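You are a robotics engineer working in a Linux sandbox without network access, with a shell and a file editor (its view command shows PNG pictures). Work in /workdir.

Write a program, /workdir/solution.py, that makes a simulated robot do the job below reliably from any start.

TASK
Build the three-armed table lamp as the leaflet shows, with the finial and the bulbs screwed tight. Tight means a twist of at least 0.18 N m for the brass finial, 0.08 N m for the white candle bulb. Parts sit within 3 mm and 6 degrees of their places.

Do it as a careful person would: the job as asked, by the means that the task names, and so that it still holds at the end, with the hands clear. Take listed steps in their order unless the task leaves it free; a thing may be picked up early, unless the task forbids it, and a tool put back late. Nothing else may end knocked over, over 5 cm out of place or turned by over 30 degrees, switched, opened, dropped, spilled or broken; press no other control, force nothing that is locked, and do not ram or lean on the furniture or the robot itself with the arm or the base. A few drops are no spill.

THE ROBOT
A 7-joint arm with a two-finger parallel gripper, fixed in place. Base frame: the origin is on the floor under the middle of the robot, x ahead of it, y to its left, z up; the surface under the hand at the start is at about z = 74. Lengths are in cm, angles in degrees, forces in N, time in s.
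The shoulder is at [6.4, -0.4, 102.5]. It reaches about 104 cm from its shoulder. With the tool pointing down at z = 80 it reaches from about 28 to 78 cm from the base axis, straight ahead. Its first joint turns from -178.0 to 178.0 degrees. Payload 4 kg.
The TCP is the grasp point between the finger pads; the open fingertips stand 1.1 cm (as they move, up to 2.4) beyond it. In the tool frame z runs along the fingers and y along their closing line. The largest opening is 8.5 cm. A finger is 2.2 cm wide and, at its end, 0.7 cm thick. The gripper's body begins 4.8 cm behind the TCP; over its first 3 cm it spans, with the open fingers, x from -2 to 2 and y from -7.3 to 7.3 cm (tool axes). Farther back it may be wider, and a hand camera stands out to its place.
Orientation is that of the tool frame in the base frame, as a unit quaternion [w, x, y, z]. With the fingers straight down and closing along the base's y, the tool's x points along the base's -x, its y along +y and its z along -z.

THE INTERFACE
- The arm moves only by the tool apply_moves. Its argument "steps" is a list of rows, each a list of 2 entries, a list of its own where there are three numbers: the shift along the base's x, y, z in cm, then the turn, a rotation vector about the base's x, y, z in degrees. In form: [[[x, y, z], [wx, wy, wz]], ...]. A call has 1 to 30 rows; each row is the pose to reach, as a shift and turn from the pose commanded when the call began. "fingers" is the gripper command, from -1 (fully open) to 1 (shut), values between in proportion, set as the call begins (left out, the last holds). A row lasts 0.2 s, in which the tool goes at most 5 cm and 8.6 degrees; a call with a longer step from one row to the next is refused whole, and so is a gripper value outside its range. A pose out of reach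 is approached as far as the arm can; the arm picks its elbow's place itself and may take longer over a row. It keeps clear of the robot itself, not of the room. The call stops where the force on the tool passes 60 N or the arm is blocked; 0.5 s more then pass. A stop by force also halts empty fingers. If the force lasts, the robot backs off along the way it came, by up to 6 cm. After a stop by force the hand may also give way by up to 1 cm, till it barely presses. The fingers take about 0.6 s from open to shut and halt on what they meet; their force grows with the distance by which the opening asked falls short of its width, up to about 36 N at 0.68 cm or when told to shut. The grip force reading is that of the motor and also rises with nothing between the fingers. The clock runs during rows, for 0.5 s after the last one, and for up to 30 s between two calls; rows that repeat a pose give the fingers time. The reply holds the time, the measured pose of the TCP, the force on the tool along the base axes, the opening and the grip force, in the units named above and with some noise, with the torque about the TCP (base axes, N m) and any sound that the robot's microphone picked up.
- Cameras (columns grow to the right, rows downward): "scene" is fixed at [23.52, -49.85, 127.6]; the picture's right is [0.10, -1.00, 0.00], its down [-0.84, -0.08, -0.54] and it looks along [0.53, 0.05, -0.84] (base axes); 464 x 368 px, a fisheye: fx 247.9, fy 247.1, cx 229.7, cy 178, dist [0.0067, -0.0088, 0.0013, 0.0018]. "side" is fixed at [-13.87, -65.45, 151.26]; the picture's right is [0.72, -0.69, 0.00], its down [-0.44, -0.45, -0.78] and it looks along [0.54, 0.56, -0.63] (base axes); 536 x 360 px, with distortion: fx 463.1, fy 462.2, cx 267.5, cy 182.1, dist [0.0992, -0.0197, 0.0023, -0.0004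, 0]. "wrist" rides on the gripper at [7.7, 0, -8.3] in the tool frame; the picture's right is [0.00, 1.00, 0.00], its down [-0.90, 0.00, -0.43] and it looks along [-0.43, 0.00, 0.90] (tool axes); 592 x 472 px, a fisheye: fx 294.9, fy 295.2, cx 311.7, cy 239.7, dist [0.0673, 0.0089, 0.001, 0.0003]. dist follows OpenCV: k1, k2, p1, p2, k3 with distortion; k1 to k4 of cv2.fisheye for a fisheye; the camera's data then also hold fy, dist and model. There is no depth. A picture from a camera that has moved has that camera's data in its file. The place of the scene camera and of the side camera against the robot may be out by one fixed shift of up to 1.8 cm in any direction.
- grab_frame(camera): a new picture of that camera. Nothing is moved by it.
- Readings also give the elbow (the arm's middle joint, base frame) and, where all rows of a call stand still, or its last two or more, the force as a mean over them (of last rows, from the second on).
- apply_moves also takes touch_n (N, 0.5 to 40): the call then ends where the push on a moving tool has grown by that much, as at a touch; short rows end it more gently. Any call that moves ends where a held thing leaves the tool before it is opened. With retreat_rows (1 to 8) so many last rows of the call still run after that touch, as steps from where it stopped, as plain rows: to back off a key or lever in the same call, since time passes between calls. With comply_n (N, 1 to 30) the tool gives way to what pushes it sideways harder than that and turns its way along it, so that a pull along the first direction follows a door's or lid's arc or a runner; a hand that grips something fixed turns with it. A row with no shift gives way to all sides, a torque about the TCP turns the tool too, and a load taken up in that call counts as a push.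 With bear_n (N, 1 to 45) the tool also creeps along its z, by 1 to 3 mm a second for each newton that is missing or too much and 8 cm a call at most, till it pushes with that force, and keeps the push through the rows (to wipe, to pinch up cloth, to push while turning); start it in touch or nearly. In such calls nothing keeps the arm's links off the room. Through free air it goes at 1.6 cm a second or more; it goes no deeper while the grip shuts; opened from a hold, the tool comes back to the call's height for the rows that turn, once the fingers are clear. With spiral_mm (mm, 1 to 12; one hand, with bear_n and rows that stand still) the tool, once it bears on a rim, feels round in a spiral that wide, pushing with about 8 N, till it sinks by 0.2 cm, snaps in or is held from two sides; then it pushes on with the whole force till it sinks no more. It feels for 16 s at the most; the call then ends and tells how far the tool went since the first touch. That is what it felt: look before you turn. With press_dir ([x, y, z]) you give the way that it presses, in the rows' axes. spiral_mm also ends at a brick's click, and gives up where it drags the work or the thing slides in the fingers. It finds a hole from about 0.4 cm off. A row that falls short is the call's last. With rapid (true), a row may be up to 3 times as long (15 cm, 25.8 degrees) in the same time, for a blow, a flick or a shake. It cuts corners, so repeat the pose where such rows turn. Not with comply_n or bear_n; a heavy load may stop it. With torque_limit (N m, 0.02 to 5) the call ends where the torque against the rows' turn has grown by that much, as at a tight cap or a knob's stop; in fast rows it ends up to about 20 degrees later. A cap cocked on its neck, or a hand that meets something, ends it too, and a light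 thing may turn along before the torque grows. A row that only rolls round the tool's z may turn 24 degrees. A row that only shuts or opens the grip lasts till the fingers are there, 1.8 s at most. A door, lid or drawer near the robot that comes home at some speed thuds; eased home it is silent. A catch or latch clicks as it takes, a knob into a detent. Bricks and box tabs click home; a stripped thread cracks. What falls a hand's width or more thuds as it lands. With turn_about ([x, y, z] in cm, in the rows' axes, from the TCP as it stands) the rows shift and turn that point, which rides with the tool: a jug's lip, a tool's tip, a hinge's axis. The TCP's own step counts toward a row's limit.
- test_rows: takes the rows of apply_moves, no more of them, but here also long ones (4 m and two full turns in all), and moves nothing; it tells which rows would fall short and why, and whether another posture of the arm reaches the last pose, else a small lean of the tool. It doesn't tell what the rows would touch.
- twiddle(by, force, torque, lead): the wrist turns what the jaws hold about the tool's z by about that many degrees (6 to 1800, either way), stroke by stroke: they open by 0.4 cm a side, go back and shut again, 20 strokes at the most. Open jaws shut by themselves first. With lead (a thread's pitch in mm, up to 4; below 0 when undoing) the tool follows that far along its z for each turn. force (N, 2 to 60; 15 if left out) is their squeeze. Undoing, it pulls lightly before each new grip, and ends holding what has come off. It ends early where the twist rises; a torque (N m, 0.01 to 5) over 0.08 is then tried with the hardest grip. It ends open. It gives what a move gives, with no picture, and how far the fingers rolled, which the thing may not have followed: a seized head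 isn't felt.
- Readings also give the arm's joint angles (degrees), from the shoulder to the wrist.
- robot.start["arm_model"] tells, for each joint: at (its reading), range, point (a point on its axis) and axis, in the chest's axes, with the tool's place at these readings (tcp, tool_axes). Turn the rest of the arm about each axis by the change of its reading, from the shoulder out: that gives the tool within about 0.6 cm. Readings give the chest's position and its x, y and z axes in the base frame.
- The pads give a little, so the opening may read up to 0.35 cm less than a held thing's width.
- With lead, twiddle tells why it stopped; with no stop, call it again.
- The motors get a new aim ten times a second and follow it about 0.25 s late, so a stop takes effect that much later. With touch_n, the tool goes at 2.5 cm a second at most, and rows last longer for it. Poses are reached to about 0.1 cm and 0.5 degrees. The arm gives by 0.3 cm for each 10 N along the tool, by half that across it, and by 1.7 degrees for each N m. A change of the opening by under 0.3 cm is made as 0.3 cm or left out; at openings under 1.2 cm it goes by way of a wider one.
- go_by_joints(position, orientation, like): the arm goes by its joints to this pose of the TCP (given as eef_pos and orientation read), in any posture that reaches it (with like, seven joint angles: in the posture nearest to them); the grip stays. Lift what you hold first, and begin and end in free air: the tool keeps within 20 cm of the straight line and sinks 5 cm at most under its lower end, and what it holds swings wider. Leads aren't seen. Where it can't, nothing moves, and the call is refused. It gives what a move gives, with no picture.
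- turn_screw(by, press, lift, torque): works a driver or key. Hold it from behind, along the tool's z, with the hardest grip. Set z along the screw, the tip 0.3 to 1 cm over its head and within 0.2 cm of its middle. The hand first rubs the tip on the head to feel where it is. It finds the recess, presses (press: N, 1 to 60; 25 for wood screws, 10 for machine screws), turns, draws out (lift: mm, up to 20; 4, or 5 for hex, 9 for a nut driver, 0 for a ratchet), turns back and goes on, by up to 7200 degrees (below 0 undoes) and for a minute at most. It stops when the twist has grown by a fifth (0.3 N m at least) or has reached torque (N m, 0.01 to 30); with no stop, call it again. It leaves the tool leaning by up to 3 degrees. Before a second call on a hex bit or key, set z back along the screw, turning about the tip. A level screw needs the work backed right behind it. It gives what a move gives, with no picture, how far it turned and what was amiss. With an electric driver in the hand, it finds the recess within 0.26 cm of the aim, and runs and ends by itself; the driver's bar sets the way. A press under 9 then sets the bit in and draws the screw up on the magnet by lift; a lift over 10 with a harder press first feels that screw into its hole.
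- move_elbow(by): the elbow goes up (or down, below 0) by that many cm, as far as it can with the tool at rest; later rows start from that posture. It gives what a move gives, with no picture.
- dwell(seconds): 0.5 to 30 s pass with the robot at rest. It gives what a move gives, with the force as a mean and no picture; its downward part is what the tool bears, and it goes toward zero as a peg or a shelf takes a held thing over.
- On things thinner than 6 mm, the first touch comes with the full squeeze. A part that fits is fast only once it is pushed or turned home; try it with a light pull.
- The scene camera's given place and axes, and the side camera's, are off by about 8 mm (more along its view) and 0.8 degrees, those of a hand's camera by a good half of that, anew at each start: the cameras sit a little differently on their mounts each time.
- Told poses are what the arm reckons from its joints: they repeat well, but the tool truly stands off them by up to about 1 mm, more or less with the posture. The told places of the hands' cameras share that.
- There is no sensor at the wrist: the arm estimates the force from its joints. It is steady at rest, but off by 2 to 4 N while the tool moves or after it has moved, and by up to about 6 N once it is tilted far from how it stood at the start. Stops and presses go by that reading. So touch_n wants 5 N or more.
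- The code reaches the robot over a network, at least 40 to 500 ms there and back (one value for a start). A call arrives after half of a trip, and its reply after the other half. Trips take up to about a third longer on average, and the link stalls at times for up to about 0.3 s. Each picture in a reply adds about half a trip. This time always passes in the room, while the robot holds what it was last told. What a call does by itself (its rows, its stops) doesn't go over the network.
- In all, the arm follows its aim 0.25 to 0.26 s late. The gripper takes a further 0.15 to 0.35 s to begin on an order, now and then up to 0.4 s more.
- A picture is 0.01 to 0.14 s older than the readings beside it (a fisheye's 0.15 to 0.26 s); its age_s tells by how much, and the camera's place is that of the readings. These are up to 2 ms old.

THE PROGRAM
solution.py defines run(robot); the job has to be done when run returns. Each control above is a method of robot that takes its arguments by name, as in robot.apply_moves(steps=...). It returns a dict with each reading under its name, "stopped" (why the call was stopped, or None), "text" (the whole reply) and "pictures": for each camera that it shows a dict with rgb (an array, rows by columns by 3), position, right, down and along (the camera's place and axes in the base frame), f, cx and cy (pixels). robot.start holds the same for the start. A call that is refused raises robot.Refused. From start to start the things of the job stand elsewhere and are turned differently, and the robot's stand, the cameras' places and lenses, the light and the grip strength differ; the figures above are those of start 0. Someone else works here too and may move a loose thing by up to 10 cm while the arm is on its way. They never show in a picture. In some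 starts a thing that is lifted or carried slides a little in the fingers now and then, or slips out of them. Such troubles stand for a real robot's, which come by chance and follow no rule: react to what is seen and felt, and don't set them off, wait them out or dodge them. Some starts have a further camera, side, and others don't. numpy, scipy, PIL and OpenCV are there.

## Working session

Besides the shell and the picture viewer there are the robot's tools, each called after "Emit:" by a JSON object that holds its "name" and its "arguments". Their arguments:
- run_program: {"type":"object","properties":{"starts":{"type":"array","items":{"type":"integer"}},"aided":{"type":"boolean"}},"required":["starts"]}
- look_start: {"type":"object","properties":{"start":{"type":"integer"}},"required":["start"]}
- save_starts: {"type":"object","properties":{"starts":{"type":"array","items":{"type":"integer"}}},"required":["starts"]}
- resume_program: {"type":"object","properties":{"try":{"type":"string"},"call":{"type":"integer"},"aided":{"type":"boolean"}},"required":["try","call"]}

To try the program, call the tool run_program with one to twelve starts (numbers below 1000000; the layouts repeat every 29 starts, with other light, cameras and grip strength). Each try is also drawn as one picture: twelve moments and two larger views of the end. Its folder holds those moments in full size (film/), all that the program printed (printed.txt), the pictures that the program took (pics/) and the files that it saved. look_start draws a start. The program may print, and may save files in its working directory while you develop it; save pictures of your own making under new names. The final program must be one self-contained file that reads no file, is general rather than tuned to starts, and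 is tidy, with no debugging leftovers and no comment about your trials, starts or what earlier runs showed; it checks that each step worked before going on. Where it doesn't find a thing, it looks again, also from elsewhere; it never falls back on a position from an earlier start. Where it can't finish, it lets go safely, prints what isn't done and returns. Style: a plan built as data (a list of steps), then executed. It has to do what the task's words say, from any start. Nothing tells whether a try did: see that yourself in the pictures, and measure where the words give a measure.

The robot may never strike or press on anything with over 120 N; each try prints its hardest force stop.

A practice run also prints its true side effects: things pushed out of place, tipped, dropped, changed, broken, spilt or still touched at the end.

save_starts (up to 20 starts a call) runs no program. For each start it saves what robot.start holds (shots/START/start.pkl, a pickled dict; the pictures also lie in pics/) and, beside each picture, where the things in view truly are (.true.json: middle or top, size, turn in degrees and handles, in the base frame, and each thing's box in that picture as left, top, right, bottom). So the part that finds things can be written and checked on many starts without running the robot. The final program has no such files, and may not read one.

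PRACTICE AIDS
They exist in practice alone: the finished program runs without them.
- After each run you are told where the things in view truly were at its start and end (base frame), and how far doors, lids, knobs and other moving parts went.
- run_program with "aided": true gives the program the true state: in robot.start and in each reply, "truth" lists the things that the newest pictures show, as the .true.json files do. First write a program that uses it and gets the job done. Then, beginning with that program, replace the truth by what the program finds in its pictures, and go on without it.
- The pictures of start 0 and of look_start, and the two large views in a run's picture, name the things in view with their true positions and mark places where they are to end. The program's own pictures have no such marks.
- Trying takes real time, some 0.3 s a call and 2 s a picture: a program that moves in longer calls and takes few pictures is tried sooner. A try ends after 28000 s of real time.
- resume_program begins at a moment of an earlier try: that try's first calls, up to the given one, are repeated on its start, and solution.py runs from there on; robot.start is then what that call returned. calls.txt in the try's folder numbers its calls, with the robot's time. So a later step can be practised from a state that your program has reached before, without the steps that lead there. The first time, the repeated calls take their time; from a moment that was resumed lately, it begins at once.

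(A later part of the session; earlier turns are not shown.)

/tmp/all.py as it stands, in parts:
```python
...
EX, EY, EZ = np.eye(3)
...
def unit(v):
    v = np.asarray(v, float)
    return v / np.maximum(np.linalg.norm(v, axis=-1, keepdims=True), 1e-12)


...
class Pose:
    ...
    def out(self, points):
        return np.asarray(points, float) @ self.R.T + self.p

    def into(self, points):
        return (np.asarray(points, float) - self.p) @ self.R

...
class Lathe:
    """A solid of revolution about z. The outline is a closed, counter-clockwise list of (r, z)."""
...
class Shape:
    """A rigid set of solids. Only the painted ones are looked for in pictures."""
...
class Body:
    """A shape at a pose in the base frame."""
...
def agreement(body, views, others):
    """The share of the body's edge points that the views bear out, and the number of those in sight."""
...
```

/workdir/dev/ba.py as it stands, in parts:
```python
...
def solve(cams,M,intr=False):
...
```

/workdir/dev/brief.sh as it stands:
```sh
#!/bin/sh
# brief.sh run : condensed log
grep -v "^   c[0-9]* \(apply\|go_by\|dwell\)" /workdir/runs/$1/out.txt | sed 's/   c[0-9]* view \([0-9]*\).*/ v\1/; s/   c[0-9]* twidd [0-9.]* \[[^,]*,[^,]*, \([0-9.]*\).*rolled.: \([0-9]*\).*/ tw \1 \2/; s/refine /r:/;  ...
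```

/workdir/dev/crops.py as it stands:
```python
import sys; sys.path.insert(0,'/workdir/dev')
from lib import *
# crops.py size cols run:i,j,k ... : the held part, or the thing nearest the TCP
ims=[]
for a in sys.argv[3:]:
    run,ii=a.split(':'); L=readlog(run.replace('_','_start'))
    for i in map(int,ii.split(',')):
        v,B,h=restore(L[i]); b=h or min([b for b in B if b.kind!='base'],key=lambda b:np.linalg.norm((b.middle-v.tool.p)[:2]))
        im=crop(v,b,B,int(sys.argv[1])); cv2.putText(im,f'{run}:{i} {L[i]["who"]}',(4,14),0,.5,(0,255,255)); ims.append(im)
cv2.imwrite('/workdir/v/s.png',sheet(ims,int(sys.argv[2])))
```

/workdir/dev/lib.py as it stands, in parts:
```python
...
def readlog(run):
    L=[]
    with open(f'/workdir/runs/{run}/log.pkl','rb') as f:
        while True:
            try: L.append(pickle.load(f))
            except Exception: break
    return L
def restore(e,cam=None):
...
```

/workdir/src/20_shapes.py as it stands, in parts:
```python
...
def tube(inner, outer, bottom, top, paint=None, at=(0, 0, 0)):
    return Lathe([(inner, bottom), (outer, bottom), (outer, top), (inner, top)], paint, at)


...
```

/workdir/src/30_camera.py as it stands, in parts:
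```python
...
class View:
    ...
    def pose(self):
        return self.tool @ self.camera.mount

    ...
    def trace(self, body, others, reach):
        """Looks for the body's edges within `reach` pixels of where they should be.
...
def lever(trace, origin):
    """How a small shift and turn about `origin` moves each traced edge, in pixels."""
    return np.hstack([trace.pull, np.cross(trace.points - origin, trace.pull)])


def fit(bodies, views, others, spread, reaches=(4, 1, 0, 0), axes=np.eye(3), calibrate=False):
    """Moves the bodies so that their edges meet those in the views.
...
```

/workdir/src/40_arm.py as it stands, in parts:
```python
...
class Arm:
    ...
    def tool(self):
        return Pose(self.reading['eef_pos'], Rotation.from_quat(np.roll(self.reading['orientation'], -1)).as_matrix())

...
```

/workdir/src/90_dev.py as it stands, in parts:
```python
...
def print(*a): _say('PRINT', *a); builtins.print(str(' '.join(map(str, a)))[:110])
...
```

Emit:
{"name": "run_program", "arguments": {"starts": [1,2,3,4,5,7,9,12,17,20], "aided": true}}

```text
start 1: the program ran to its end; ended at 1412 s after 587 calls; force stops 0; side effects: none; picture: runs/014_start1/film.png
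truly, at the start (base frame, cm): cream lamp base middle [56.6, -4.5, 81.1], turned -88.0 degrees; blue china baluster middle [40.4, -9.2, 77.2], turned 77.0 degrees; brass collar middle [62.9, -48.6, 74.6], turned 137.0 degrees; brass shade cup middle [58.9, 20.5, 74.7], turned -118.0 degrees; cream candle sleeve middle [40.4, 3.7, 75.9], turned -161.0 degrees; pink tulip shade middle [47.9, 25.1, 78.9], turned 24.0 degrees; brass shade cup middle [35.6, 23.9, 74.7], turned 166.0 degrees; cream candle sleeve middle [39.1, -30.7, 75.9], turned -111.0 degrees; pink tulip shade middle [32.4, 8.4, 78.9], turned -159.0 degrees; brass shade cup middle [65.7, 37.2, 74.7], turned -99.0 degrees; cream candle sleeve middle [64.4, -23.2, 75.9], turned -147.0 degrees; pink tulip shade middle [46.5, 41.3, 78.9], turned -160.0 degrees; brass finial middle [43.7, 9.6, 75.4], turned -128.0 degrees; white candle bulb middle [54.8, -20.4, 75.6], turned -103.0 degrees; white candle bulb middle [60.8, -36.1, 75.6], turned 146.0 degrees; white candle bulb middle [43.0, -18.1, 75.6], turned 105.0 degrees
truly, at the end (base frame, cm): cream lamp base middle [56.7, -4.6, 81.1], turned -89.0 degrees; blue china baluster middle [55.4, -4.7, 82.7], turned 93.0 degrees; brass collar middle [55.4, -4.6, 86.5], turned 158.0 degrees; brass shade cup middle [51.7, -11.4, 80.7], turned -117.0 degrees; cream candle sleeve middle [51.3, 2.0, 82.4], turned -176.0 degrees; pink tulip shade middle [51.7, -11.5, 85.4], turned -21.0 degrees; brass shade cup middle [63.2, -4.4, 80.7], turned 78.0 degrees; cream candle sleeve middle [51.7, -11.5, 82.4], turned -69.0 degrees; pink tulip shade middle [51.4, 2.1, 85.4], turned -174.0 degrees; brass shade cup middle [51.3, 2.0, 80.7], turned -145.0 degrees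; cream candle sleeve middle [63.2, -4.5, 82.4], turned -129.0 degrees; pink tulip shade middle [63.3, -4.4, 85.4], turned 155.0 degrees; brass finial middle [55.4, -4.6, 89.2], turned -102.0 degrees; white candle bulb middle [63.2, -4.4, 87.1], turned 35.0 degrees; white candle bulb middle [51.7, -11.4, 87.1], turned -111.0 degrees; white candle bulb middle [51.3, 2.1, 87.1], turned 100.0 degrees
The lamp is built.

start 2: the program ran to its end; ended at 1969 s after 890 calls; force stops 0; side effects: none; picture: runs/014_start2/film.png
truly, at the start (base frame, cm): cream lamp base middle [55.1, -3.0, 81.1], turned -93.0 degrees; blue china baluster middle [46.6, -18.6, 77.2], turned -60.0 degrees; brass collar middle [45.9, -38.5, 74.6], turned 39.0 degrees; brass shade cup middle [39.1, 4.9, 74.7], turned 47.0 degrees; cream candle sleeve middle [40.5, -47.8, 75.9], turned 111.0 degrees; pink tulip shade middle [47.0, 35.6, 78.9], turned 76.0 degrees; brass shade cup middle [34.6, 15.8, 74.7], turned 112.0 degrees; cream candle sleeve middle [33.4, -6.5, 75.9], turned -50.0 degrees; pink tulip shade middle [47.2, 14.7, 78.9], turned -126.0 degrees; brass shade cup middle [31.8, 38.5, 74.7], turned -97.0 degrees; cream candle sleeve middle [46.6, -26.2, 75.9], turned -86.0 degrees; pink tulip shade middle [43.5, 23.9, 78.9], turned 16.0 degrees; brass finial middle [62.7, 13.7, 75.4], turned -147.0 degrees; white candle bulb middle [72.7, -26.4, 75.6], turned -16.0 degrees; white candle bulb middle [40.3, -21.1, 75.6], turned 22.0 degrees; white candle bulb middle [33.8, -23.1, 75.6], turned 53.0 degrees
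truly, at the end (base frame, cm): cream lamp base middle [54.9, -3.2, 81.1], turned -93.0 degrees; blue china baluster middle [53.5, -3.1, 82.7], turned -39.0 degrees; brass collar middle [53.5, -3.1, 86.5], turned 80.0 degrees; brass shade cup middle [49.4, -9.7, 80.7], turned 94.0 degrees; cream candle sleeve middle [49.4, -9.7, 82.4], turned 179.0 degrees; pink tulip shade middle [49.4, -9.7, 85.4], turned 16.0 degrees; brass shade cup middle [61.3, -3.5, 80.7], turned 73.0 degrees; cream candle sleeve middle [61.3, -3.5, 82.4], turned -33.0 degrees; pink tulip shade middle [61.4, -3.5, 85.4], turned -155.0 degrees; brass shade cup middle [50.0, 3.7, 80.7], turned -171.0 degrees; cream candle sleeve middle [50.0, 3.8, 82.4], turned -58.0 degrees; pink tulip shade middle [49.9, 3.8, 85.4], turned -13.0 degrees; brass finial middle [53.6, -3.1, 89.2], turned -140.0 degrees; white candle bulb middle [49.4, -9.7, 87.1], turned -156.0 degrees; white candle bulb middle [61.4, -3.5, 87.1], turned 70.0 degrees; white candle bulb middle [50.0, 3.8, 87.1], turned 38.0 degrees
fit bulb 1: the bulb does not go down on its seat
fit bulb 1: the bulb is not where it should be
fit bulb 3: the bulb does not go down on its seat
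The lamp is built.

start 3: the program ran to its end; ended at 1489 s after 608 calls; force stops 0; side effects: none; picture: runs/014_start3/film.png
truly, at the start (base frame, cm): cream lamp base middle [55.4, 7.2, 81.1], turned 2.0 degrees; blue china baluster middle [42.1, 1.2, 77.2], turned -21.0 degrees; brass collar middle [42.3, 9.9, 74.6], turned -179.0 degrees; brass shade cup middle [49.2, 23.8, 74.7], turned 166.0 degrees; cream candle sleeve middle [43.7, -7.3, 75.9], turned -153.0 degrees; pink tulip shade middle [39.2, 21.4, 78.9], turned 161.0 degrees; brass shade cup middle [50.9, 33.5, 74.7], turned 118.0 degrees; cream candle sleeve middle [53.3, -40.8, 75.9], turned -33.0 degrees; pink tulip shade middle [37.6, 39.9, 78.9], turned 72.0 degrees; brass shade cup middle [59.6, 43.8, 74.7], turned -89.0 degrees; cream candle sleeve middle [63.8, -24.2, 75.9], turned -120.0 degrees; pink tulip shade middle [47.7, 47.5, 78.9], turned 109.0 degrees; brass finial middle [59.2, 20.0, 75.4], turned -123.0 degrees; white candle bulb middle [32.8, 7.4, 75.6], turned -147.0 degrees; white candle bulb middle [68.7, -12.5, 75.6], turned -120.0 degrees; white candle bulb middle [71.5, -25.3, 75.6], turned -35.0 degrees
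truly, at the end (base frame, cm): cream lamp base middle [55.4, 7.4, 81.1], turned 4.0 degrees; blue china baluster middle [55.6, 6.1, 82.7], turned 14.0 degrees; brass collar middle [55.6, 6.1, 86.5], turned 168.0 degrees; brass shade cup middle [49.1, 1.8, 80.7], turned 90.0 degrees; cream candle sleeve middle [62.6, 2.6, 82.4], turned -137.0 degrees; pink tulip shade middle [55.2, 13.9, 85.4], turned 146.0 degrees; brass shade cup middle [55.1, 13.9, 80.7], turned 133.0 degrees; cream candle sleeve middle [55.1, 13.9, 82.4], turned 40.0 degrees; pink tulip shade middle [62.6, 2.7, 85.4], turned 26.0 degrees; brass shade cup middle [62.6, 2.6, 80.7], turned -118.0 degrees; cream candle sleeve middle [49.1, 1.8, 82.4], turned -86.0 degrees; pink tulip shade middle [49.1, 1.9, 85.4], turned 70.0 degrees; brass finial middle [55.5, 6.1, 89.2], turned -96.0 degrees; white candle bulb middle [49.0, 1.7, 87.1], turned -140.0 degrees; white candle bulb middle [55.0, 13.9, 87.1], turned 72.0 degrees; white candle bulb middle [62.5, 2.6, 87.1], turned -124.0 degrees
fit the baluster: the baluster is not where it should be
fit bulb 3: the bulb is not where it should be
The lamp is built.

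start 4: the program ran to its end; ended at 2046 s after 1034 calls; force stops 0; side effects: none; picture: runs/014_start4/film.png
truly, at the start (base frame, cm): cream lamp base middle [56.7, -9.8, 81.1], turned -93.0 degrees; blue china baluster middle [62.4, -34.0, 77.2], turned 94.0 degrees; brass collar middle [54.9, -34.7, 74.6], turned -165.0 degrees; brass shade cup middle [72.4, 9.5, 74.7], turned -142.0 degrees; cream candle sleeve middle [78.5, -52.1, 75.9], turned 176.0 degrees; pink tulip shade middle [63.0, 36.9, 78.9], turned -120.0 degrees; brass shade cup middle [55.1, 25.3, 74.7], turned -99.0 degrees; cream candle sleeve middle [62.9, -25.6, 75.9], turned 172.0 degrees; pink tulip shade middle [76.9, 26.5, 78.9], turned -166.0 degrees; brass shade cup middle [62.0, 8.1, 74.7], turned -89.0 degrees; cream candle sleeve middle [81.9, -14.2, 75.9], turned 56.0 degrees; pink tulip shade middle [52.4, 3.9, 78.9], turned -98.0 degrees; brass finial middle [69.7, -10.9, 75.4], turned -172.0 degrees; white candle bulb middle [79.2, 0.0, 75.6], turned 158.0 degrees; white candle bulb middle [88.3, -32.5, 75.6], turned -8.0 degrees; white candle bulb middle [62.7, -43.6, 75.6], turned 172.0 degrees
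truly, at the end (base frame, cm): cream lamp base middle [56.6, -9.7, 81.1], turned -92.0 degrees; blue china baluster middle [55.2, -9.6, 82.7], turned 128.0 degrees; brass collar middle [55.3, -9.7, 86.5], turned -150.0 degrees; brass shade cup middle [51.6, -2.7, 80.7], turned -94.0 degrees; cream candle sleeve middle [51.2, -16.2, 82.4], turned -78.0 degrees; pink tulip shade middle [51.7, -2.7, 85.4], turned -179.0 degrees; brass shade cup middle [63.1, -9.9, 80.7], turned -84.0 degrees; cream candle sleeve middle [63.1, -9.8, 82.4], turned -163.0 degrees; pink tulip shade middle [51.3, -16.2, 85.4], turned 145.0 degrees; brass shade cup middle [51.2, -16.2, 80.7], turned -129.0 degrees; cream candle sleeve middle [51.6, -2.7, 82.4], turned 45.0 degrees; pink tulip shade middle [63.2, -10.0, 85.4], turned -83.0 degrees; brass finial middle [55.3, -9.6, 89.2], turned -112.0 degrees; white candle bulb middle [51.2, -16.3, 87.1], turned -8.0 degrees; white candle bulb middle [51.6, -2.8, 87.1], turned 102.0 degrees; white candle bulb middle [63.1, -9.9, 87.1], turned 102.0 degrees
fit bulb 1: the bulb does not go down on its seat
fit bulb 1: the bulb does not go down on its seat
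fit bulb 2: the bulb is not where it should be
fit shade 2: a straight move ended early: stopped in row 6: the held thing left the tool; the commanded pose i
The lamp is built.

start 5: the program ran to its end; ended at 1548 s after 630 calls; force stops 0; side effects: none; picture: runs/014_start5/film.png
truly, at the start (base frame, cm): cream lamp base middle [40.5, 5.5, 81.1], turned 54.0 degrees; blue china baluster middle [58.5, -6.2, 77.2], turned 10.0 degrees; brass collar middle [55.3, 8.7, 74.6], turned 25.0 degrees; brass shade cup middle [46.5, 33.1, 74.7], turned 178.0 degrees; cream candle sleeve middle [61.6, -1.0, 75.9], turned -98.0 degrees; pink tulip shade middle [43.2, 52.0, 78.9], turned -152.0 degrees; brass shade cup middle [74.1, 43.2, 74.7], turned -93.0 degrees; cream candle sleeve middle [55.1, 1.6, 75.9], turned -69.0 degrees; pink tulip shade middle [57.6, 20.8, 78.9], turned -103.0 degrees; brass shade cup middle [54.9, 30.9, 74.7], turned -83.0 degrees; cream candle sleeve middle [36.7, -9.2, 75.9], turned -101.0 degrees; pink tulip shade middle [53.3, 52.9, 78.9], turned -41.0 degrees; brass finial middle [51.2, -31.6, 75.4], turned 37.0 degrees; white candle bulb middle [66.9, 7.0, 75.6], turned -27.0 degrees; white candle bulb middle [48.6, -22.8, 75.6], turned -3.0 degrees; white candle bulb middle [36.1, -15.7, 75.6], turned 73.0 degrees
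truly, at the end (base frame, cm): cream lamp base middle [40.2, 5.4, 81.1], turned 56.0 degrees; blue china baluster middle [41.2, 4.7, 82.7], turned 15.0 degrees; brass collar middle [41.3, 4.7, 86.5], turned -63.0 degrees; brass shade cup middle [40.7, -3.1, 80.7], turned 105.0 degrees; cream candle sleeve middle [40.7, -3.1, 82.4], turned -126.0 degrees; pink tulip shade middle [48.4, 8.2, 85.4], turned -160.0 degrees; brass shade cup middle [34.8, 9.1, 80.7], turned 89.0 degrees; cream candle sleeve middle [48.3, 8.1, 82.4], turned -53.0 degrees; pink tulip shade middle [40.7, -3.1, 85.4], turned -133.0 degrees; brass shade cup middle [48.3, 8.1, 80.7], turned -69.0 degrees; cream candle sleeve middle [34.8, 9.1, 82.4], turned -116.0 degrees; pink tulip shade middle [34.8, 9.2, 85.4], turned -71.0 degrees; brass finial middle [41.2, 4.7, 89.2], turned 70.0 degrees; white candle bulb middle [40.7, -3.1, 87.1], turned -112.0 degrees; white candle bulb middle [48.3, 8.1, 87.1], turned 71.0 degrees; white candle bulb middle [34.8, 9.1, 87.1], turned 56.0 degrees
fit the collar: a straight move ended early: stopped in row 12: the held thing left the tool; the commanded po
fit cup 3: a straight move ended early: stopped in row 11: the held thing left the tool; the commanded pose is
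The lamp is built.

start 7: the program ran to its end; ended at 1574 s after 668 calls; force stops 0; side effects: none; picture: runs/014_start7/film.png
truly, at the start (base frame, cm): cream lamp base middle [67.5, 4.3, 81.1], turned 84.0 degrees; blue china baluster middle [46.6, -30.8, 77.2], turned 132.0 degrees; brass collar middle [45.7, -41.0, 74.6], turned -139.0 degrees; brass shade cup middle [49.3, -3.7, 74.7], turned 74.0 degrees; cream candle sleeve middle [72.4, -10.4, 75.9], turned 88.0 degrees; pink tulip shade middle [50.2, 23.0, 78.9], turned -177.0 degrees; brass shade cup middle [51.0, 7.2, 74.7], turned 82.0 degrees; cream candle sleeve middle [42.1, -8.1, 75.9], turned -145.0 degrees; pink tulip shade middle [40.2, 6.6, 78.9], turned 179.0 degrees; brass shade cup middle [71.2, 42.4, 74.7], turned -23.0 degrees; cream candle sleeve middle [70.2, -28.7, 75.9], turned -155.0 degrees; pink tulip shade middle [46.6, 34.9, 78.9], turned 19.0 degrees; brass finial middle [72.6, 18.2, 75.4], turned -158.0 degrees; white candle bulb middle [42.6, -17.3, 75.6], turned -31.0 degrees; white candle bulb middle [52.4, -23.0, 75.6], turned -72.0 degrees; white candle bulb middle [83.3, -18.0, 75.6], turned -49.0 degrees
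truly, at the end (base frame, cm): cream lamp base middle [67.5, 4.4, 81.1], turned 82.0 degrees; blue china baluster middle [68.7, 4.2, 82.7], turned 170.0 degrees; brass collar middle [68.7, 4.2, 86.5], turned -111.0 degrees; brass shade cup middle [61.0, 5.2, 80.7], turned 102.0 degrees; cream candle sleeve middle [71.8, -3.0, 82.4], turned 98.0 degrees; pink tulip shade middle [61.1, 5.3, 85.4], turned 153.0 degrees; brass shade cup middle [71.8, -3.0, 80.7], turned 110.0 degrees; cream candle sleeve middle [61.1, 5.2, 82.4], turned -130.0 degrees; pink tulip shade middle [73.6, 10.4, 85.4], turned 167.0 degrees; brass shade cup middle [73.6, 10.4, 80.7], turned -116.0 degrees; cream candle sleeve middle [73.6, 10.4, 82.4], turned -130.0 degrees; pink tulip shade middle [71.7, -3.0, 85.4], turned -26.0 degrees; brass finial middle [68.8, 4.2, 89.2], turned 131.0 degrees; white candle bulb middle [61.1, 5.2, 87.1], turned -172.0 degrees; white candle bulb middle [71.8, -3.0, 87.1], turned 175.0 degrees; white candle bulb middle [73.6, 10.4, 87.1], turned 116.0 degrees
fit the finial: the finial is not where it should be
fit shade 3: a straight move ended early: stopped in row 7: the held thing left the tool; the commanded pose i
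The lamp is built.

start 9: the program ran to its end; ended at 1527 s after 675 calls; force stops 0; side effects: none; picture: runs/014_start9/film.png
truly, at the start (base frame, cm): cream lamp base middle [59.6, -4.5, 81.1], turned -70.0 degrees; blue china baluster middle [75.7, -3.3, 77.2], turned -93.0 degrees; brass collar middle [55.1, -19.3, 74.6], turned -2.0 degrees; brass shade cup middle [61.5, 12.1, 74.7], turned 35.0 degrees; cream candle sleeve middle [62.3, -24.6, 75.9], turned 91.0 degrees; pink tulip shade middle [52.0, 43.4, 78.9], turned 29.0 degrees; brass shade cup middle [54.9, 23.9, 74.7], turned -8.0 degrees; cream candle sleeve middle [47.2, -18.9, 75.9], turned -12.0 degrees; pink tulip shade middle [48.4, 15.1, 78.9], turned 54.0 degrees; brass shade cup middle [81.4, 28.0, 74.7], turned -79.0 degrees; cream candle sleeve middle [49.8, -23.6, 75.9], turned 164.0 degrees; pink tulip shade middle [64.8, 24.9, 78.9], turned -103.0 degrees; brass finial middle [77.5, 16.9, 75.4], turned -163.0 degrees; white candle bulb middle [55.7, -37.2, 75.6], turned -3.0 degrees; white candle bulb middle [84.1, -29.7, 75.6], turned 126.0 degrees; white candle bulb middle [62.8, -35.7, 75.6], turned -30.0 degrees
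truly, at the end (base frame, cm): cream lamp base middle [59.7, -4.7, 81.1], turned -72.0 degrees; blue china baluster middle [58.5, -5.0, 82.7], turned -92.0 degrees; brass collar middle [58.5, -5.1, 86.5], turned -28.0 degrees; brass shade cup middle [57.0, -12.7, 80.7], turned 49.0 degrees; cream candle sleeve middle [52.7, 0.1, 82.4], turned 111.0 degrees; pink tulip shade middle [57.0, -12.8, 85.4], turned -31.0 degrees; brass shade cup middle [65.9, -2.6, 80.7], turned -98.0 degrees; cream candle sleeve middle [65.9, -2.6, 82.4], turned 20.0 degrees; pink tulip shade middle [66.0, -2.6, 85.4], turned 39.0 degrees; brass shade cup middle [52.7, 0.1, 80.7], turned -125.0 degrees; cream candle sleeve middle [56.9, -12.7, 82.4], turned -143.0 degrees; pink tulip shade middle [52.8, 0.1, 85.4], turned -133.0 degrees; brass finial middle [58.5, -5.1, 89.2], turned -155.0 degrees; white candle bulb middle [56.9, -12.7, 87.1], turned -171.0 degrees; white candle bulb middle [52.6, 0.1, 87.0], turned -153.0 degrees; white candle bulb middle [65.9, -2.6, 87.1], turned 56.0 degrees
fit bulb 3: the bulb is not where it should be
The lamp is built.

start 12: the program ran to its end; ended at 1508 s after 567 calls; force stops 0; side effects: none; picture: runs/014_start12/film.png
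truly, at the start (base frame, cm): cream lamp base middle [70.9, 3.8, 81.1], turned 14.0 degrees; blue china baluster middle [50.1, -30.3, 77.2], turned 12.0 degrees; brass collar middle [44.2, -34.8, 74.6], turned -8.0 degrees; brass shade cup middle [70.9, 20.3, 74.7], turned 3.0 degrees; cream candle sleeve middle [81.2, -25.0, 75.9], turned 113.0 degrees; pink tulip shade middle [80.6, 44.8, 78.9], turned 162.0 degrees; brass shade cup middle [62.4, 33.5, 74.7], turned 16.0 degrees; cream candle sleeve middle [47.8, 1.9, 75.9], turned 25.0 degrees; pink tulip shade middle [53.4, 21.6, 78.9], turned -149.0 degrees; brass shade cup middle [55.6, 8.1, 74.7], turned -40.0 degrees; cream candle sleeve middle [80.7, -10.8, 75.9], turned -91.0 degrees; pink tulip shade middle [50.4, 34.6, 78.9], turned 78.0 degrees; brass finial middle [60.7, -18.9, 75.4], turned 136.0 degrees; white candle bulb middle [60.5, -43.4, 75.6], turned 140.0 degrees; white candle bulb middle [56.6, -9.2, 75.6], turned 16.0 degrees; white candle bulb middle [47.5, -22.0, 75.6], turned -88.0 degrees
truly, at the end (base frame, cm): cream lamp base middle [66.3, 3.6, 81.1], turned 17.0 degrees; blue china baluster middle [66.6, 2.4, 82.7], turned 37.0 degrees; brass collar middle [66.6, 2.4, 86.5], turned 37.0 degrees; brass shade cup middle [74.3, 0.5, 80.7], turned -72.0 degrees; cream candle sleeve middle [64.4, 9.8, 82.4], turned 142.0 degrees; pink tulip shade middle [64.4, 9.8, 85.4], turned 87.0 degrees; brass shade cup middle [61.3, -3.3, 80.7], turned -15.0 degrees; cream candle sleeve middle [61.3, -3.3, 82.4], turned 25.0 degrees; pink tulip shade middle [61.3, -3.3, 85.4], turned -178.0 degrees; brass shade cup middle [64.4, 9.8, 80.7], turned -25.0 degrees; cream candle sleeve middle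 [74.2, 0.5, 82.4], turned -59.0 degrees; pink tulip shade middle [74.3, 0.6, 85.4], turned 33.0 degrees; brass finial middle [66.6, 2.4, 89.2], turned 146.0 degrees; white candle bulb middle [61.3, -3.3, 87.0], turned -117.0 degrees; white candle bulb middle [64.4, 9.8, 87.1], turned 160.0 degrees; white candle bulb middle [74.2, 0.6, 87.1], turned -125.0 degrees
The lamp is built.

start 17: the program ran to its end; ended at 1793 s after 900 calls; force stops 0; side effects: none; picture: runs/014_start17/film.png
truly, at the start (base frame, cm): cream lamp base middle [71.7, -1.7, 81.1], turned -99.0 degrees; blue china baluster middle [61.8, -17.9, 77.2], turned 83.0 degrees; brass collar middle [76.2, -14.6, 74.6], turned -85.0 degrees; brass shade cup middle [58.8, 33.2, 74.7], turned 49.0 degrees; cream candle sleeve middle [47.5, -29.7, 75.9], turned -83.0 degrees; pink tulip shade middle [59.6, 22.3, 78.9], turned -74.0 degrees; brass shade cup middle [71.3, 33.1, 74.7], turned -3.0 degrees; cream candle sleeve middle [57.2, -10.6, 75.9], turned -80.0 degrees; pink tulip shade middle [47.9, 6.0, 78.9], turned 158.0 degrees; brass shade cup middle [48.0, 33.6, 74.7], turned -32.0 degrees; cream candle sleeve middle [49.8, -6.1, 75.9], turned -161.0 degrees; pink tulip shade middle [56.5, 11.7, 78.9], turned -176.0 degrees; brass finial middle [71.8, 12.6, 75.4], turned 9.0 degrees; white candle bulb middle [86.7, -28.8, 75.6], turned -55.0 degrees; white candle bulb middle [54.3, -34.0, 75.6], turned 81.0 degrees; white candle bulb middle [59.1, -25.8, 75.6], turned -97.0 degrees
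truly, at the end (base frame, cm): cream lamp base middle [67.8, -1.8, 81.1], turned -104.0 degrees; blue china baluster middle [66.5, -1.5, 82.7], turned 100.0 degrees; brass collar middle [66.5, -1.5, 86.5], turned -71.0 degrees; brass shade cup middle [64.4, 6.0, 80.7], turned 33.0 degrees; cream candle sleeve middle [61.1, -7.0, 82.4], turned -53.0 degrees; pink tulip shade middle [59.6, 22.3, 78.9], turned -74.0 degrees; brass shade cup middle [74.1, -3.3, 80.7], turned -4.0 degrees; cream candle sleeve middle [64.4, 6.1, 82.4], turned -66.0 degrees; pink tulip shade middle [47.8, 5.9, 78.9], turned 159.0 degrees; brass shade cup middle [61.1, -7.0, 80.7], turned -77.0 degrees; cream candle sleeve middle [74.1, -3.3, 82.4], turned -146.0 degrees; pink tulip shade middle [56.5, 11.7, 78.9], turned -176.0 degrees; brass finial middle [66.5, -1.4, 89.2], turned 111.0 degrees; white candle bulb middle [52.4, 9.9, 75.6], turned -142.0 degrees; white candle bulb middle [74.1, -3.4, 87.1], turned -124.0 degrees; white candle bulb middle [61.1, -7.0, 87.1], turned 132.0 degrees
fit cup 2: the fingers closed to 0.0 cm on the cup
fit bulb 3: the bulb is not where it should be
fit bulb 3: the bulb does not go down on its seat
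fit bulb 3: the bulb does not go down on its seat
fit bulb 3: the bulb is not where it should be
fit bulb 3: no bulb was found
Not done: fit bulb 3, fit shade 1, fit shade 2, fit shade 3, stand clear

start 20: the program ran to its end; ended at 1516 s after 595 calls; force stops 0; side effects: none; picture: runs/014_start20/film.png
truly, at the start (base frame, cm): cream lamp base middle [72.0, 6.4, 81.1], turned -96.0 degrees; blue china baluster middle [55.3, 5.2, 77.2], turned 57.0 degrees; brass collar middle [59.4, -3.2, 74.6], turned -1.0 degrees; brass shade cup middle [78.2, 22.7, 74.7], turned -5.0 degrees; cream candle sleeve middle [57.3, 11.7, 75.9], turned 108.0 degrees; pink tulip shade middle [65.7, 30.8, 78.9], turned 104.0 degrees; brass shade cup middle [62.1, 46.7, 74.7], turned -124.0 degrees; cream candle sleeve middle [53.8, -23.5, 75.9], turned 83.0 degrees; pink tulip shade middle [51.2, 21.8, 78.9], turned -168.0 degrees; brass shade cup middle [49.2, 46.1, 74.7], turned -126.0 degrees; cream candle sleeve middle [72.3, -34.9, 75.9], turned 132.0 degrees; pink tulip shade middle [74.1, 46.7, 78.9], turned -20.0 degrees; brass finial middle [60.3, 19.5, 75.4], turned -118.0 degrees; white candle bulb middle [46.5, -15.8, 75.6], turned 0.0 degrees; white candle bulb middle [58.1, -16.7, 75.6], turned -65.0 degrees; white candle bulb middle [61.1, -31.7, 75.6], turned -71.0 degrees
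truly, at the end (base frame, cm): cream lamp base middle [67.4, 5.8, 81.1], turned -99.0 degrees; blue china baluster middle [66.1, 6.0, 82.7], turned 72.0 degrees; brass collar middle [66.1, 6.0, 86.5], turned -14.0 degrees; brass shade cup middle [73.9, 4.9, 80.7], turned 11.0 degrees; cream candle sleeve middle [61.3, 0.0, 82.4], turned 94.0 degrees; pink tulip shade middle [61.4, 0.0, 85.4], turned 74.0 degrees; brass shade cup middle [61.3, 0.0, 80.7], turned -168.0 degrees; cream candle sleeve middle [63.3, 13.3, 82.4], turned 143.0 degrees; pink tulip shade middle [63.3, 13.4, 85.4], turned 178.0 degrees; brass shade cup middle [63.3, 13.3, 80.7], turned 172.0 degrees; cream candle sleeve middle [73.8, 4.9, 82.4], turned -168.0 degrees; pink tulip shade middle [73.8, 4.9, 85.4], turned -49.0 degrees; brass finial middle [66.1, 6.0, 89.2], turned -110.0 degrees; white candle bulb middle [63.3, 13.3, 87.1], turned 160.0 degrees; white candle bulb middle [61.3, -0.1, 87.1], turned 132.0 degrees; white candle bulb middle [73.9, 4.9, 87.1], turned -124.0 degrees
fit cup 1: the fingers closed to 0.0 cm on the cup
The lamp is built.
```

```bash
cd /workdir && cat > dev/stat.py <<'E'
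import sys,re,glob,collections,numpy as np
np.set_printoptions(suppress=True,precision=2,linewidth=200)
L=collections.defaultdict(list); H=collections.defaultdict(list)
for f in sorted(glob.glob(f'/workdir/runs/{sys.argv[1]}_start*/out.txt')):
    T=open(f).read(); row=[]
    for blk in T.split('STEP ')[3:]:
        m=re.match(r'fit (?:the )?(\w+) ?(\d)?',blk)
        if not m: continue
        k=m.group(1); lo=[float(x) for x in re.findall(r'lower \w+ (\S+)',blk)]
        if lo: L[k].append(lo[-1])
        n=len(lo)-blk.count('  set_down view'); tag=(f'x{n}' if n>1 else '')+'S'*blk.count('  set_down view')+'!'*blk.count('PRINT fit')+('~snd' if 'sound' in blk else '')
        if tag: row.append(k[:3]+(m.group(2) or '')+tag)
        for h in re.findall(r'held \w+ (.*)',blk):
            v=[float(x) for x in re.findall(r'-?\d+\.?\d*',h)]
            if len(v)==15: H[k].append(v)
    print(f.split('/')[-2][4:],' '.join(row),T.strip().split('\n')[-1][:30])
for k in L:
    h=np.array(H[k]); print(k,'lower',np.percentile(L[k],[0,10,50,90,100]),'agree',np.percentile(h[:,6],[0,10,50]),'free',np.percentile(h[:,14],[0,10,50]),'dx,dz',np.median(h[:,[8,10]],0),np.percentile(abs(h[:,[8,10]]),90,axis=0))
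E
python3 dev/stat.py 014
```

```text
start1 balx2 cup2x2 bul2x2S bul3S END 1384 94
start12 colx2 sle2x16 END 1420 78
start17 balx2 cup2! cup3x2 sle2x2 bul1x6 bul3x75S!!!!! END 1673 139
start2 balx2 sle3x2 bul1x40!! bul2x5S bul3x45! END 1955 107
start20 finx11 cup1! sle3x4 bul1x2 bul2x4 END 1382 86
start3 bal! cup2x2 bul1x3 bul2x2 bul3x2! END 1416 98
start4 bul1x93!! bul2x18SS! bul3S sha2! END 1982 113
start5 col! cup3! bul1x2 bul3x4 END 1435 106
start7 finx6S! sle2x2 sle3x4 bul3S sha3! END 1453 96
start9 finx5S cup2x4 bul2x2S bul3S! END 1451 94
baluster lower [0.1  0.1  0.17 0.25 0.26] agree [0.63 0.63 0.7 ] free [0.64 0.69 0.77] dx,dz [-0.09 -0.01] [0.17 0.06]
collar lower [-0.02 -0.01  0.03  0.26  0.49] agree [0.54 0.62 0.8 ] free [0.69 0.77 0.91] dx,dz [ 0.13 -0.14] [0.2  0.21]
finial lower [-0.18 -0.03  0.12  0.19  0.27] agree [0.33 0.45 0.7 ] free [0.54 0.58 0.73] dx,dz [ 0.04 -0.04] [0.16 0.26]
cup lower [-0.09 -0.04  0.01  0.07  0.12] agree [0.59 0.73 0.83] free [0.72 0.78 0.84] dx,dz [ 0.04 -0.04] [0.09 0.11]
sleeve lower [-0.13 -0.04  0.03  0.09  0.12] agree [0.61 0.63 0.7 ] free [0.61 0.65 0.71] dx,dz [ 0.01 -0.01] [0.09 0.16]
bulb lower [-0.34 -0.03  0.11  0.34  0.51] agree [0.01 0.19 0.54] free [0.15 0.35 0.61] dx,dz [-0.02  0.03] [0.43 0.7 ]
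shade lower [-0.18 -0.12 -0.06 -0.02  0.02] agree [0.67 0.71 0.8 ] free [0.66 0.72 0.82] dx,dz [-0.04  0.01] [0.1  0.04]
```

```bash
cd /workdir && cat > dev/step.sh <<'E'
#!/bin/sh
# step.sh 014_2 "bulb 1" [chars]
/workdir/dev/brief.sh $(echo $1 | sed 's/_/_start/') | grep "^STEP fit $2" | sed 's/ lower [a-z]*/ L/g; s/ held [a-z]*/ H/g; s/ look_around view [0-9]*//g' | cut -c1-${3:-1800}
E
chmod +x dev/*.sh; dev/step.sh 014_2 "bulb 1" 2200; echo; dev/step.sh 014_4 "bulb 1" 2200
```

```text
STEP fit bulb 1 c305 726.5 734 60 pick bulb [40.27 -21.03 75.78] [.55 -.83 -.12] cost 5.4 lean 40 v72 r:bulb [-.01 -.1 -.] [.72 126.] v73 r:bulb [.03 -.04 -.] [.59 150.] v74 grasp [-3.59 .44 3.58] [48.08 -2.35 -31.07] deliver view 75 v75 H [-3.59 .44 3.58] [48.08 -2.35 -31.07] [.62 69.] free [.07 . .12] [-.6 .07 -.92] .73 r:base [.02 .05 -.01] [.73 704.] v76 H [-3.59 .44 3.58] [48.08 -2.35 -31.07] [.79 69.] free [.11 . .03] [-.56 .06 -.86] .81 r:base [-. .02 -.04] [.72 875.] L 1.41 L 1.4 L 1.4 L 1.39 L 1.41 L 1.4 L 1.42 L 1.4 L 1.38 L 1.37 L 1.4 L 1.39 L 1.38 L 1.38 L 1.4 L 1.39 L 1.37 L 1.37 L 1.38 L 1.38 L 1.36 L 1.36 L 1.17 L 1.07 L 1.35 L 1.33 L 1.38 L 1.37 L 1.38 L 1.37 L 1.38 L 1.37 L 1.4 L 1.39PRINT fit bulb 1: the bulb does not go down on its seat H [-3.59 .44 3.58] [48.08 -2.35 -31.07] [.01 67.] free [.07 . .76] [1.27 . 2.06] .15 found [] deliver view 87 v87 H [-3.59 .44 3.58] [48.08 -2.35 -31.07] [.16 67.] free [-.8 .03 -.68] [1.97 -. 3.28] .41 r:base [.1 .15 -.03] [.64 709.] v88 H [-3.59 .44 3.58] [48.08 -2.35 -31.07] [.06 67.] free [-.75 .03 -.71] [1.91 . 3.17] .35 r:base [-.02 -.02 -.09] [.64 880.] v89 H [-4.36 .47 2.74] [50.38 -2.35 -27.19] [.43 63.] free [. . .] [. . .] .43 r:base [-.01 -.01 -.09] [.7 834.] L 1.75 L 1.72 L 1.67 L 1.51 L -.01 v90 r:base [-. -.02 -.05]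 [.73 677.] r:bulb [-.19 -.23 -.] [.2 71.]PRINT fit bulb 1: the bulb is not where it should be found [('bulb', [60.0, 3.0, 75.8], 97)] pick bulb [33.84 -23.05 75.77] [.9 -.42 -.12] cost 5.2 lean 40 v101 r:bulb [-.05 -.06 -.] [.79 126.] v102 r:bulb [.04 -.02 -.] [.81 152.] v103 grasp [-3.65 -.3 3.62] [48.03 3.64 -31.02] deliver view 104 v104 H [-3.65 -.3 3.62] [48.03 3.64 -31.02] [.2 64.] free [-.12 . .2] [-.13 .01 -.2] .42 r:base [-.02 .05 -.] [.7 653.] v105 H [-3.26 -.3 3.79] [46.01 3.67 -33.95] [.6 81.] free [. . -.] [. . .] .6 r:base [. .02 -.01] [.64 891.] v106 H [-3.26 -.3 3.79] [46.01 3.67 -33.95] [.61 81.] free [-.12 . .23] [.23 -. .31] .38 r:base [-. -. -.02] [.68 860.] L .51 v107 r:base [.06 .13 -.02] [.78 588.] r:bulb [.02 -.01 .] [.8 72.] screw_tight view 108 v108 r:base [.01 .02 -.04] [.7 724.] r:bulb [.11 -.09 .] [.79 84.] tw 88.36 1030 tw 88.33 43 v109 r:base [-.07 -.01 -

STEP fit bulb 1 c294 644.8 643 48 pick bulb [62.7 -43.29 75.78] [-.08 .99 -.12] cost 4.2 lean 40 v71 r:bulb [.03 -.12 -.] [.75 88.] v72 r:bulb [. .03 -.] [.71 114.] v73 grasp [3.71 .01 3.7] [-48.22 -.19 -30.94] deliver view 74 v74 H [3.71 .01 3.7] [-48.22 -.19 -30.94] [.45 124.] free [.12 -. -.49] [-3.24 -.09 5.76] .67 r:base [.05 .13 .08] [.75 689.] v75 H [3.85 .01 3.18] [-51.52 -.28 -25.07] [.69 127.] free [. . .] [. . .] .69 r:base [.02 -.04 -.] [.68 879.] v76 H [3.85 .01 3.18] [-51.52 -.28 -25.07] [.62 127.] free [.05 .01 -.1] [-.25 -.08 .52] .65 r:base [.02 .01 .02] [.62 770.] L 1.29 L 1.3 L 1.32 L 1.32 L 1.3 L 1.3 L 1.29 L 1.28 L 1.28 L 1.27 L 1.31 L 1.31 L 1.31 L 1.31 L 1.3 L 1.3 L 1.24 L 1.25 L 1.28 L 1.23 L 1.22 L 1.2 L 1.22 L 1.22 L 1.27 L 1.27 L 1.29 L 1.28 L 1.3 L 1.29 L 1.29 L 1.29 L 1.28 L 1.27PRINT fit bulb 1: the bulb does not go down on its seat H [3.85 .01 3.18] [-51.52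 -.28 -25.07] [.22 123.] free [.44 .01 -.42] [-3.6 -.05 9.42] .35 found [] deliver view 87 v87 H [3.85 .01 3.18] [-51.52 -.28 -25.07] [.15 123.] free [-.26 . .42] [3.13 -.01 -5.61] .29 r:base [.05 -.08 .05] [.71 623.] v88 H [3.85 .01 3.18] [-51.52 -.28 -25.07] [.16 123.] free [-.24 . .38] [2.94 -.02 -5.31] .31 r:base [-.02 -.03 .04] [.67 799.] L 1.49 L 1.49 L 1.45 L 1.44 L 1.5 L 1.48 L 1.49 L 1.49 L 1.51 L 1.5 L 1.46 L 1.46 L 1.46 L 1.45 L 1.49 L 1.48 L 1.48 L 1.46 L 1.52 L 1.51 L 1.5 L 1.5 L 1.49 L 1.49 L 1.5 L 1.5 L 1.5 L 1.49 L 1.47 L 1.46 L 1.43 L 1.42 L 1.43 L 1.42PRINT fit bulb 1: the bulb does not go down on its seat H [3.85 .01 3.18] [-51.52 -.28 -25.07] [.08 123.] free [-.52 -. 1.28] [2.77 .01 -5.03] .31 found [] deliver view 99 v99 H [3.85 .01 3.18] [-51.52 -.28 -25.07] [.22 123.] free [.76 . .54] [2.32 . -4.29] .36 r:base [.06 .12 .04] [.73 605.] v100 H [3.85 .01 3.18] [-51.52 -.28 -25.07] [.2 123.] free [.52 . .51] [.89 -.01 -1.75] .35 r:base [.03 .03 .04] [.63 769.] v101 H [3.85 .01 3.18] [-51.52 -.28 -25.07] [.22 123.] free [.4 . .72] [1.84 -. -3.48] .35 r:base [.03 -.01 .04] [.63 772.] L 1.47 L 1.47 L 1.48 L 1.48 L 1.48 L 1.47 L 1.45 L 1.44 L 1.45 L 1.43 L 1.44 L 1.44 L 1.48 L 1.47 L 1.47 L 1.47 L 1.49 L 1.49 L 1.47 L 1.47 L 1.13 L 1.09 L 1.15 L .51 v102 r:base [-.
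```

```bash
cd /workdir && python3 dev/crops.py 260 5 014_2:72,73,74,75,76 014_4:71,72,73,74,76 014_2:87,103,104,105 014_4:88
```

```text
(no output)
```

View /workdir/v/s.png

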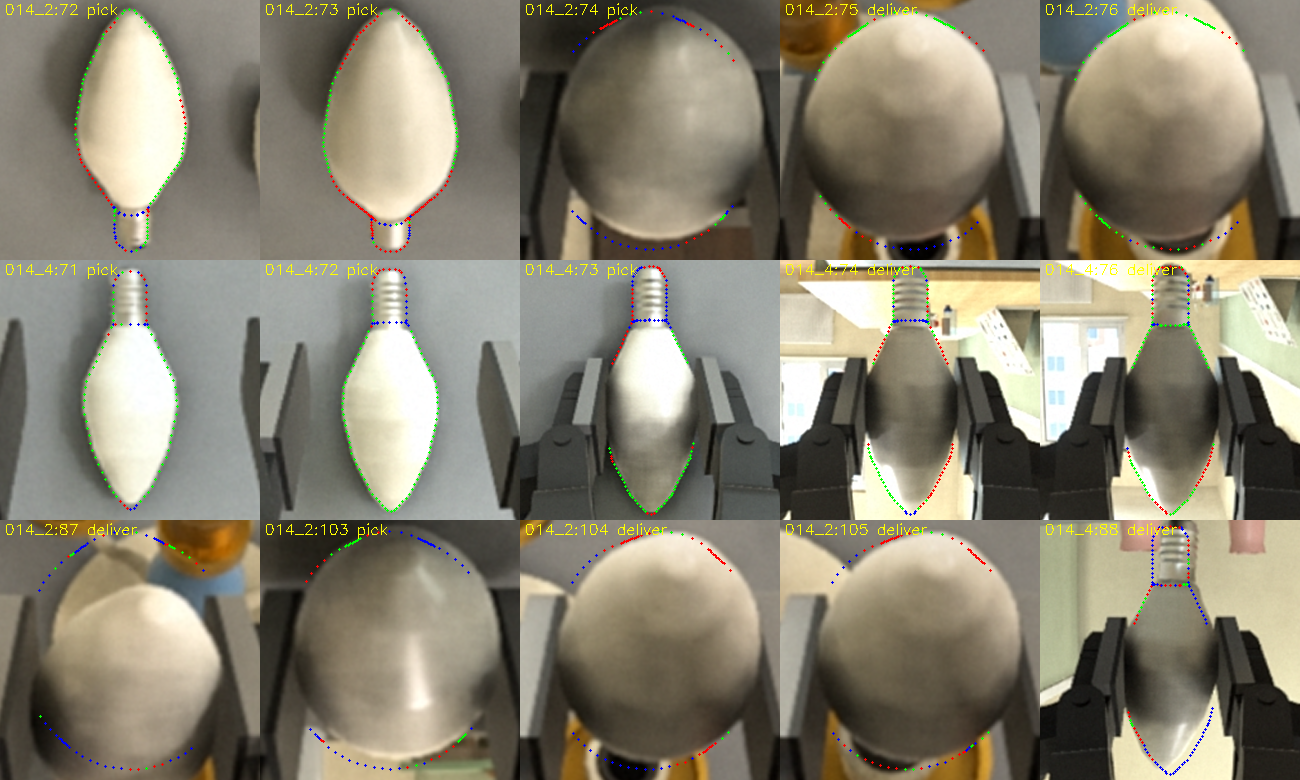

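```bash
cd /workdir && cat > dev/refit.py <<'E'
import sys; sys.path.insert(0,'/workdir/dev')
from lib import *
# refit.py kind : fit the profile from pick + first deliver views
def groups(kind,runs):
    G=[]
    for run in runs:
        L=readlog(run)
        for i in range(len(L)-4):
            if [e['who'] for e in L[i:i+3]]==['pick']*3 and L[i+3]['held'] and L[i+3]['held'][0]==kind:
                vs=[restore(L[j]) for j in range(i,i+4)]
                v,B,h=vs[2]; b=min([x for x in B if x.kind==kind],key=lambda x:np.linalg.norm(x.middle-v.tool.p))
                G.append(dict(name=f'{run}:{i}',views=[x[0] for x in vs],pose=b.pose,held=vs[3][2].pose,others=[x for x in B if x is not b and np.linalg.norm(x.middle-b.middle)<20]))
    return G
def refit(kind,make,x,G,sig,its=(2,1,0,0,0,0),use_held=True):
    x=np.array(x,float); x0=x.copy(); inst=[]
    for g in G:
        inst.append([g['pose'],g['views'][:2],g['others'],(1,1,.02,.005,.005,.3)])
        if use_held: inst.append([g['held'],g['views'][3:4],[],(.1,.1,.1,.02,.02,.02)])
    for it,reach in enumerate(its):
        sh=Shape(*make(x)); H=np.diag(1/np.array(sig)**2*np.ones(len(x))); gr=-H@(x-x0); ag=[]
        for I in inst:
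            b=Body(kind,I[0],sh); fit([b],I[1],I[2],I[3],(4,1,0))
            a=agreement(b,I[1],I[2])[0]; ag.append(a)
            if a<.4: continue
            Js,Jp,o,w=[],[],[],[]
            for v in I[1]:
                t=v.trace(b,I[2],0)
                if t is None: continue
                P=b.pose.into(t.points); rz=np.c_[np.hypot(P[:,0],P[:,1]),P[:,2]]
                A=np.vstack([s.a for s in sh.solids]); Bv=np.vstack([s.b for s in sh.solids]); sd=Bv-A
                f=np.clip(((rz[:,None]-A)*sd).sum(2)/(sd*sd).sum(1),0,1); k=np.linalg.norm(rz[:,None]-A-f[...,None]*sd,axis=2).argmin(1); f=f[np.arange(len(k)),k][:,None]
                cols=[]
                for d in np.eye(len(x)):
                    s2=make(x+d*1e-3); dA=(np.vstack([s.a for s in s2])-A)/1e-3; dB=(np.vstack([s.b for s in s2])-Bv)/1e-3; m=dA[k]*(1-f)+dB[k]*f
                    cols.append((((unit(P*(1,1,0))*m[:,:1]+EZ*m[:,1:])@b.pose.R.T)*t.pull).sum(1))
                Js.append(np.array(cols).T); Jp.append(lever(t,b.middle)); o.append(t.offset); w.append(t.strength**2/(1+(t.offset/(.7+reach*.5))**2)**2)
            Js,Jp,o,w=np.vstack(Js),np.vstack(Jp),np.concatenate(o),np.concatenate(w)
            Hp=Jp.T@(Jp*w[:,None])+np.diag(1/np.array(I[3])**2)/4; C=Js.T@(Jp*w[:,None]); K=C@np.linalg.inv(Hp)
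            H=H+Js.T@(Js*w[:,None])-K@C.T; gr=gr+Js.T@(o*w)
        x=x+np.linalg.solve(H,gr)
        if it in (0,len(its)-1): print(kind,it,'agree',np.mean(ag[::2]).round(2),np.mean(ag[1::2]).round(2),np.round(x,2).tolist(),flush=True)
    return x
if __name__=='__main__':
    runs=[d.split('/')[-1] for d in sorted(glob.glob('/workdir/runs/014_*'))]
    for kind in sys.argv[1:]:
        G=groups(kind,runs)[:24]
        P=lambda x:[tuple(p) for p in np.reshape(x,(-1,2))]
        if kind=='bulb': refit(kind,lambda x:[Lathe([(0,x[1]),*P(x[:16]),(0,x[15])],'white'),Lathe([(0,0),(x[16],0),(x[17],x[18]),(x[17],x[1]),(0,x[1])],'white')],[.62,2,1.6,4,1.71,4.6,1.68,5.2,1.37,6.65,1.05,7.35,.73,8,.15,8.72,.38,.57,.35],G,.15,its=(2,2,1,1,0,0,0,0))
        if kind=='collar': refit(kind,lambda x:[Lathe([(x[0],0),(x[1],0),(x[2],x[3]),(x[2],x[4]),(x[5],x[6]),(x[0],x[6])],'brass')],[.41,1.4,1.52,.15,1.05,1.4,1.2],G,.15)
        if kind=='finial': refit(kind,lambda x:[Lathe([(x[0],0),(x[1],0),*P(x[2:]),(0,x[-1]),(0,1.3),(x[0],1.3)],'brass')],[.45,1.16,1.16,1.3,1.0,1.4,1.37,2.4,1.35,2.9,.75,3.7,.08,4.28],G,.15)
        if kind=='sleeve': refit(kind,lambda x:[tube(x[0],x[1],0,x[2],'white')],[1.01,1.34,3.88],G,.15)
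        if kind=='cup': refit(kind,lambda x:[Lathe([(x[0],0),(1.5,0),(x[1],x[2]),(x[3],x[4]),(x[5],x[4]),(x[6],x[7]),(x[0],x[8])],'brass')],[1.01,2.82,.55,2.87,1.44,2.53,2.48,.65,.55],G,.15)
        if kind=='baluster': refit(kind,lambda x:[Lathe([(x[0],0),(x[1],0),*P(x[2:]),(x[0],x[-1])],'blue')],[.42,1.27,1.08,.9,1.92,2.45,1.9,3.05,.99,5.5,1.19,6.4],G,.15)
E
(python3 dev/refit.py bulb sleeve > /tmp/a.txt 2>&1 & python3 dev/refit.py collar finial baluster cup > /tmp/b.txt 2>&1; wait; cat /tmp/a.txt /tmp/b.txt)
```

```text
Shell command timed out.
Tool interaction exceeded 880.0 seconds.
```

```bash

```

```text
(no output)
```

```bash
pkill -f refit.py; free -m; cat /tmp/a.txt /tmp/b.txt; ls -la /workdir/runs/014_start2/log.pkl; df -h /workdir | tail -1; cat /sys/fs/cgroup/memory.max
```

```text
               total        used        free      shared  buff/cache   available
Mem:            3984         271        3810          13          54        3713
Swap:              0           0           0
bulb 0 agree 0.81 0.73 [0.65, 2.11, 1.6, 4.07, 1.69, 4.63, 1.69, 5.19, 1.35, 6.68, 1.04, 7.37, 0.7, 8.07, 0.21, 8.65, 0.32, 0.57, 0.39]
bulb 7 agree 0.86 0.77 [0.71, 2.19, 1.61, 4.08, 1.68, 4.6, 1.7, 5.15, 1.35, 6.66, 1.03, 7.35, 0.7, 8.06, 0.24, 8.62, 0.31, 0.58, 0.36]
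collar 0 agree 0.72 0.87 [0.43, 1.61, 1.53, -0.12, 1.06, 1.52, 1.08]
collar 5 agree 0.86 0.92 [0.43, 1.4, 1.55, -0.03, 1.03, 1.54, 1.16]
finial 0 agree 0.66 0.75 [0.48, 1.16, 1.15, 1.29, 1.02, 1.37, 1.36, 2.28, 1.32, 2.93, 0.76, 3.69, 0.13, 4.22]
finial 5 agree 0.76 0.79 [0.48, 1.15, 1.16, 1.29, 1.13, 1.35, 1.32, 2.2, 1.3, 2.97, 0.78, 3.7, 0.18, 4.21]
baluster 0 agree 0.82 0.78 [0.43, 1.26, 1.08, 0.96, 1.93, 2.47, 1.91, 3.02, 0.98, 5.41, 1.2, 6.37]
baluster 5 agree 0.82 0.84 [0.43, 1.29, 1.06, 0.93, 1.94, 2.51, 1.92, 3.02, 0.99, 5.42, 1.2, 6.42]
cup 0 agree 0.86 0.76 [1.02, 2.81, 0.5, 2.89, 1.5, 2.55, 2.48, 0.65, 0.6]
-rw-r--r-- 1 agent agent 64507889 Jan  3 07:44 /workdir/runs/014_start2/log.pkl
/dev/vda        252G  3.2G   78G   4% /cat: /sys/fs/cgroup/memory.max: No such file or directory
```

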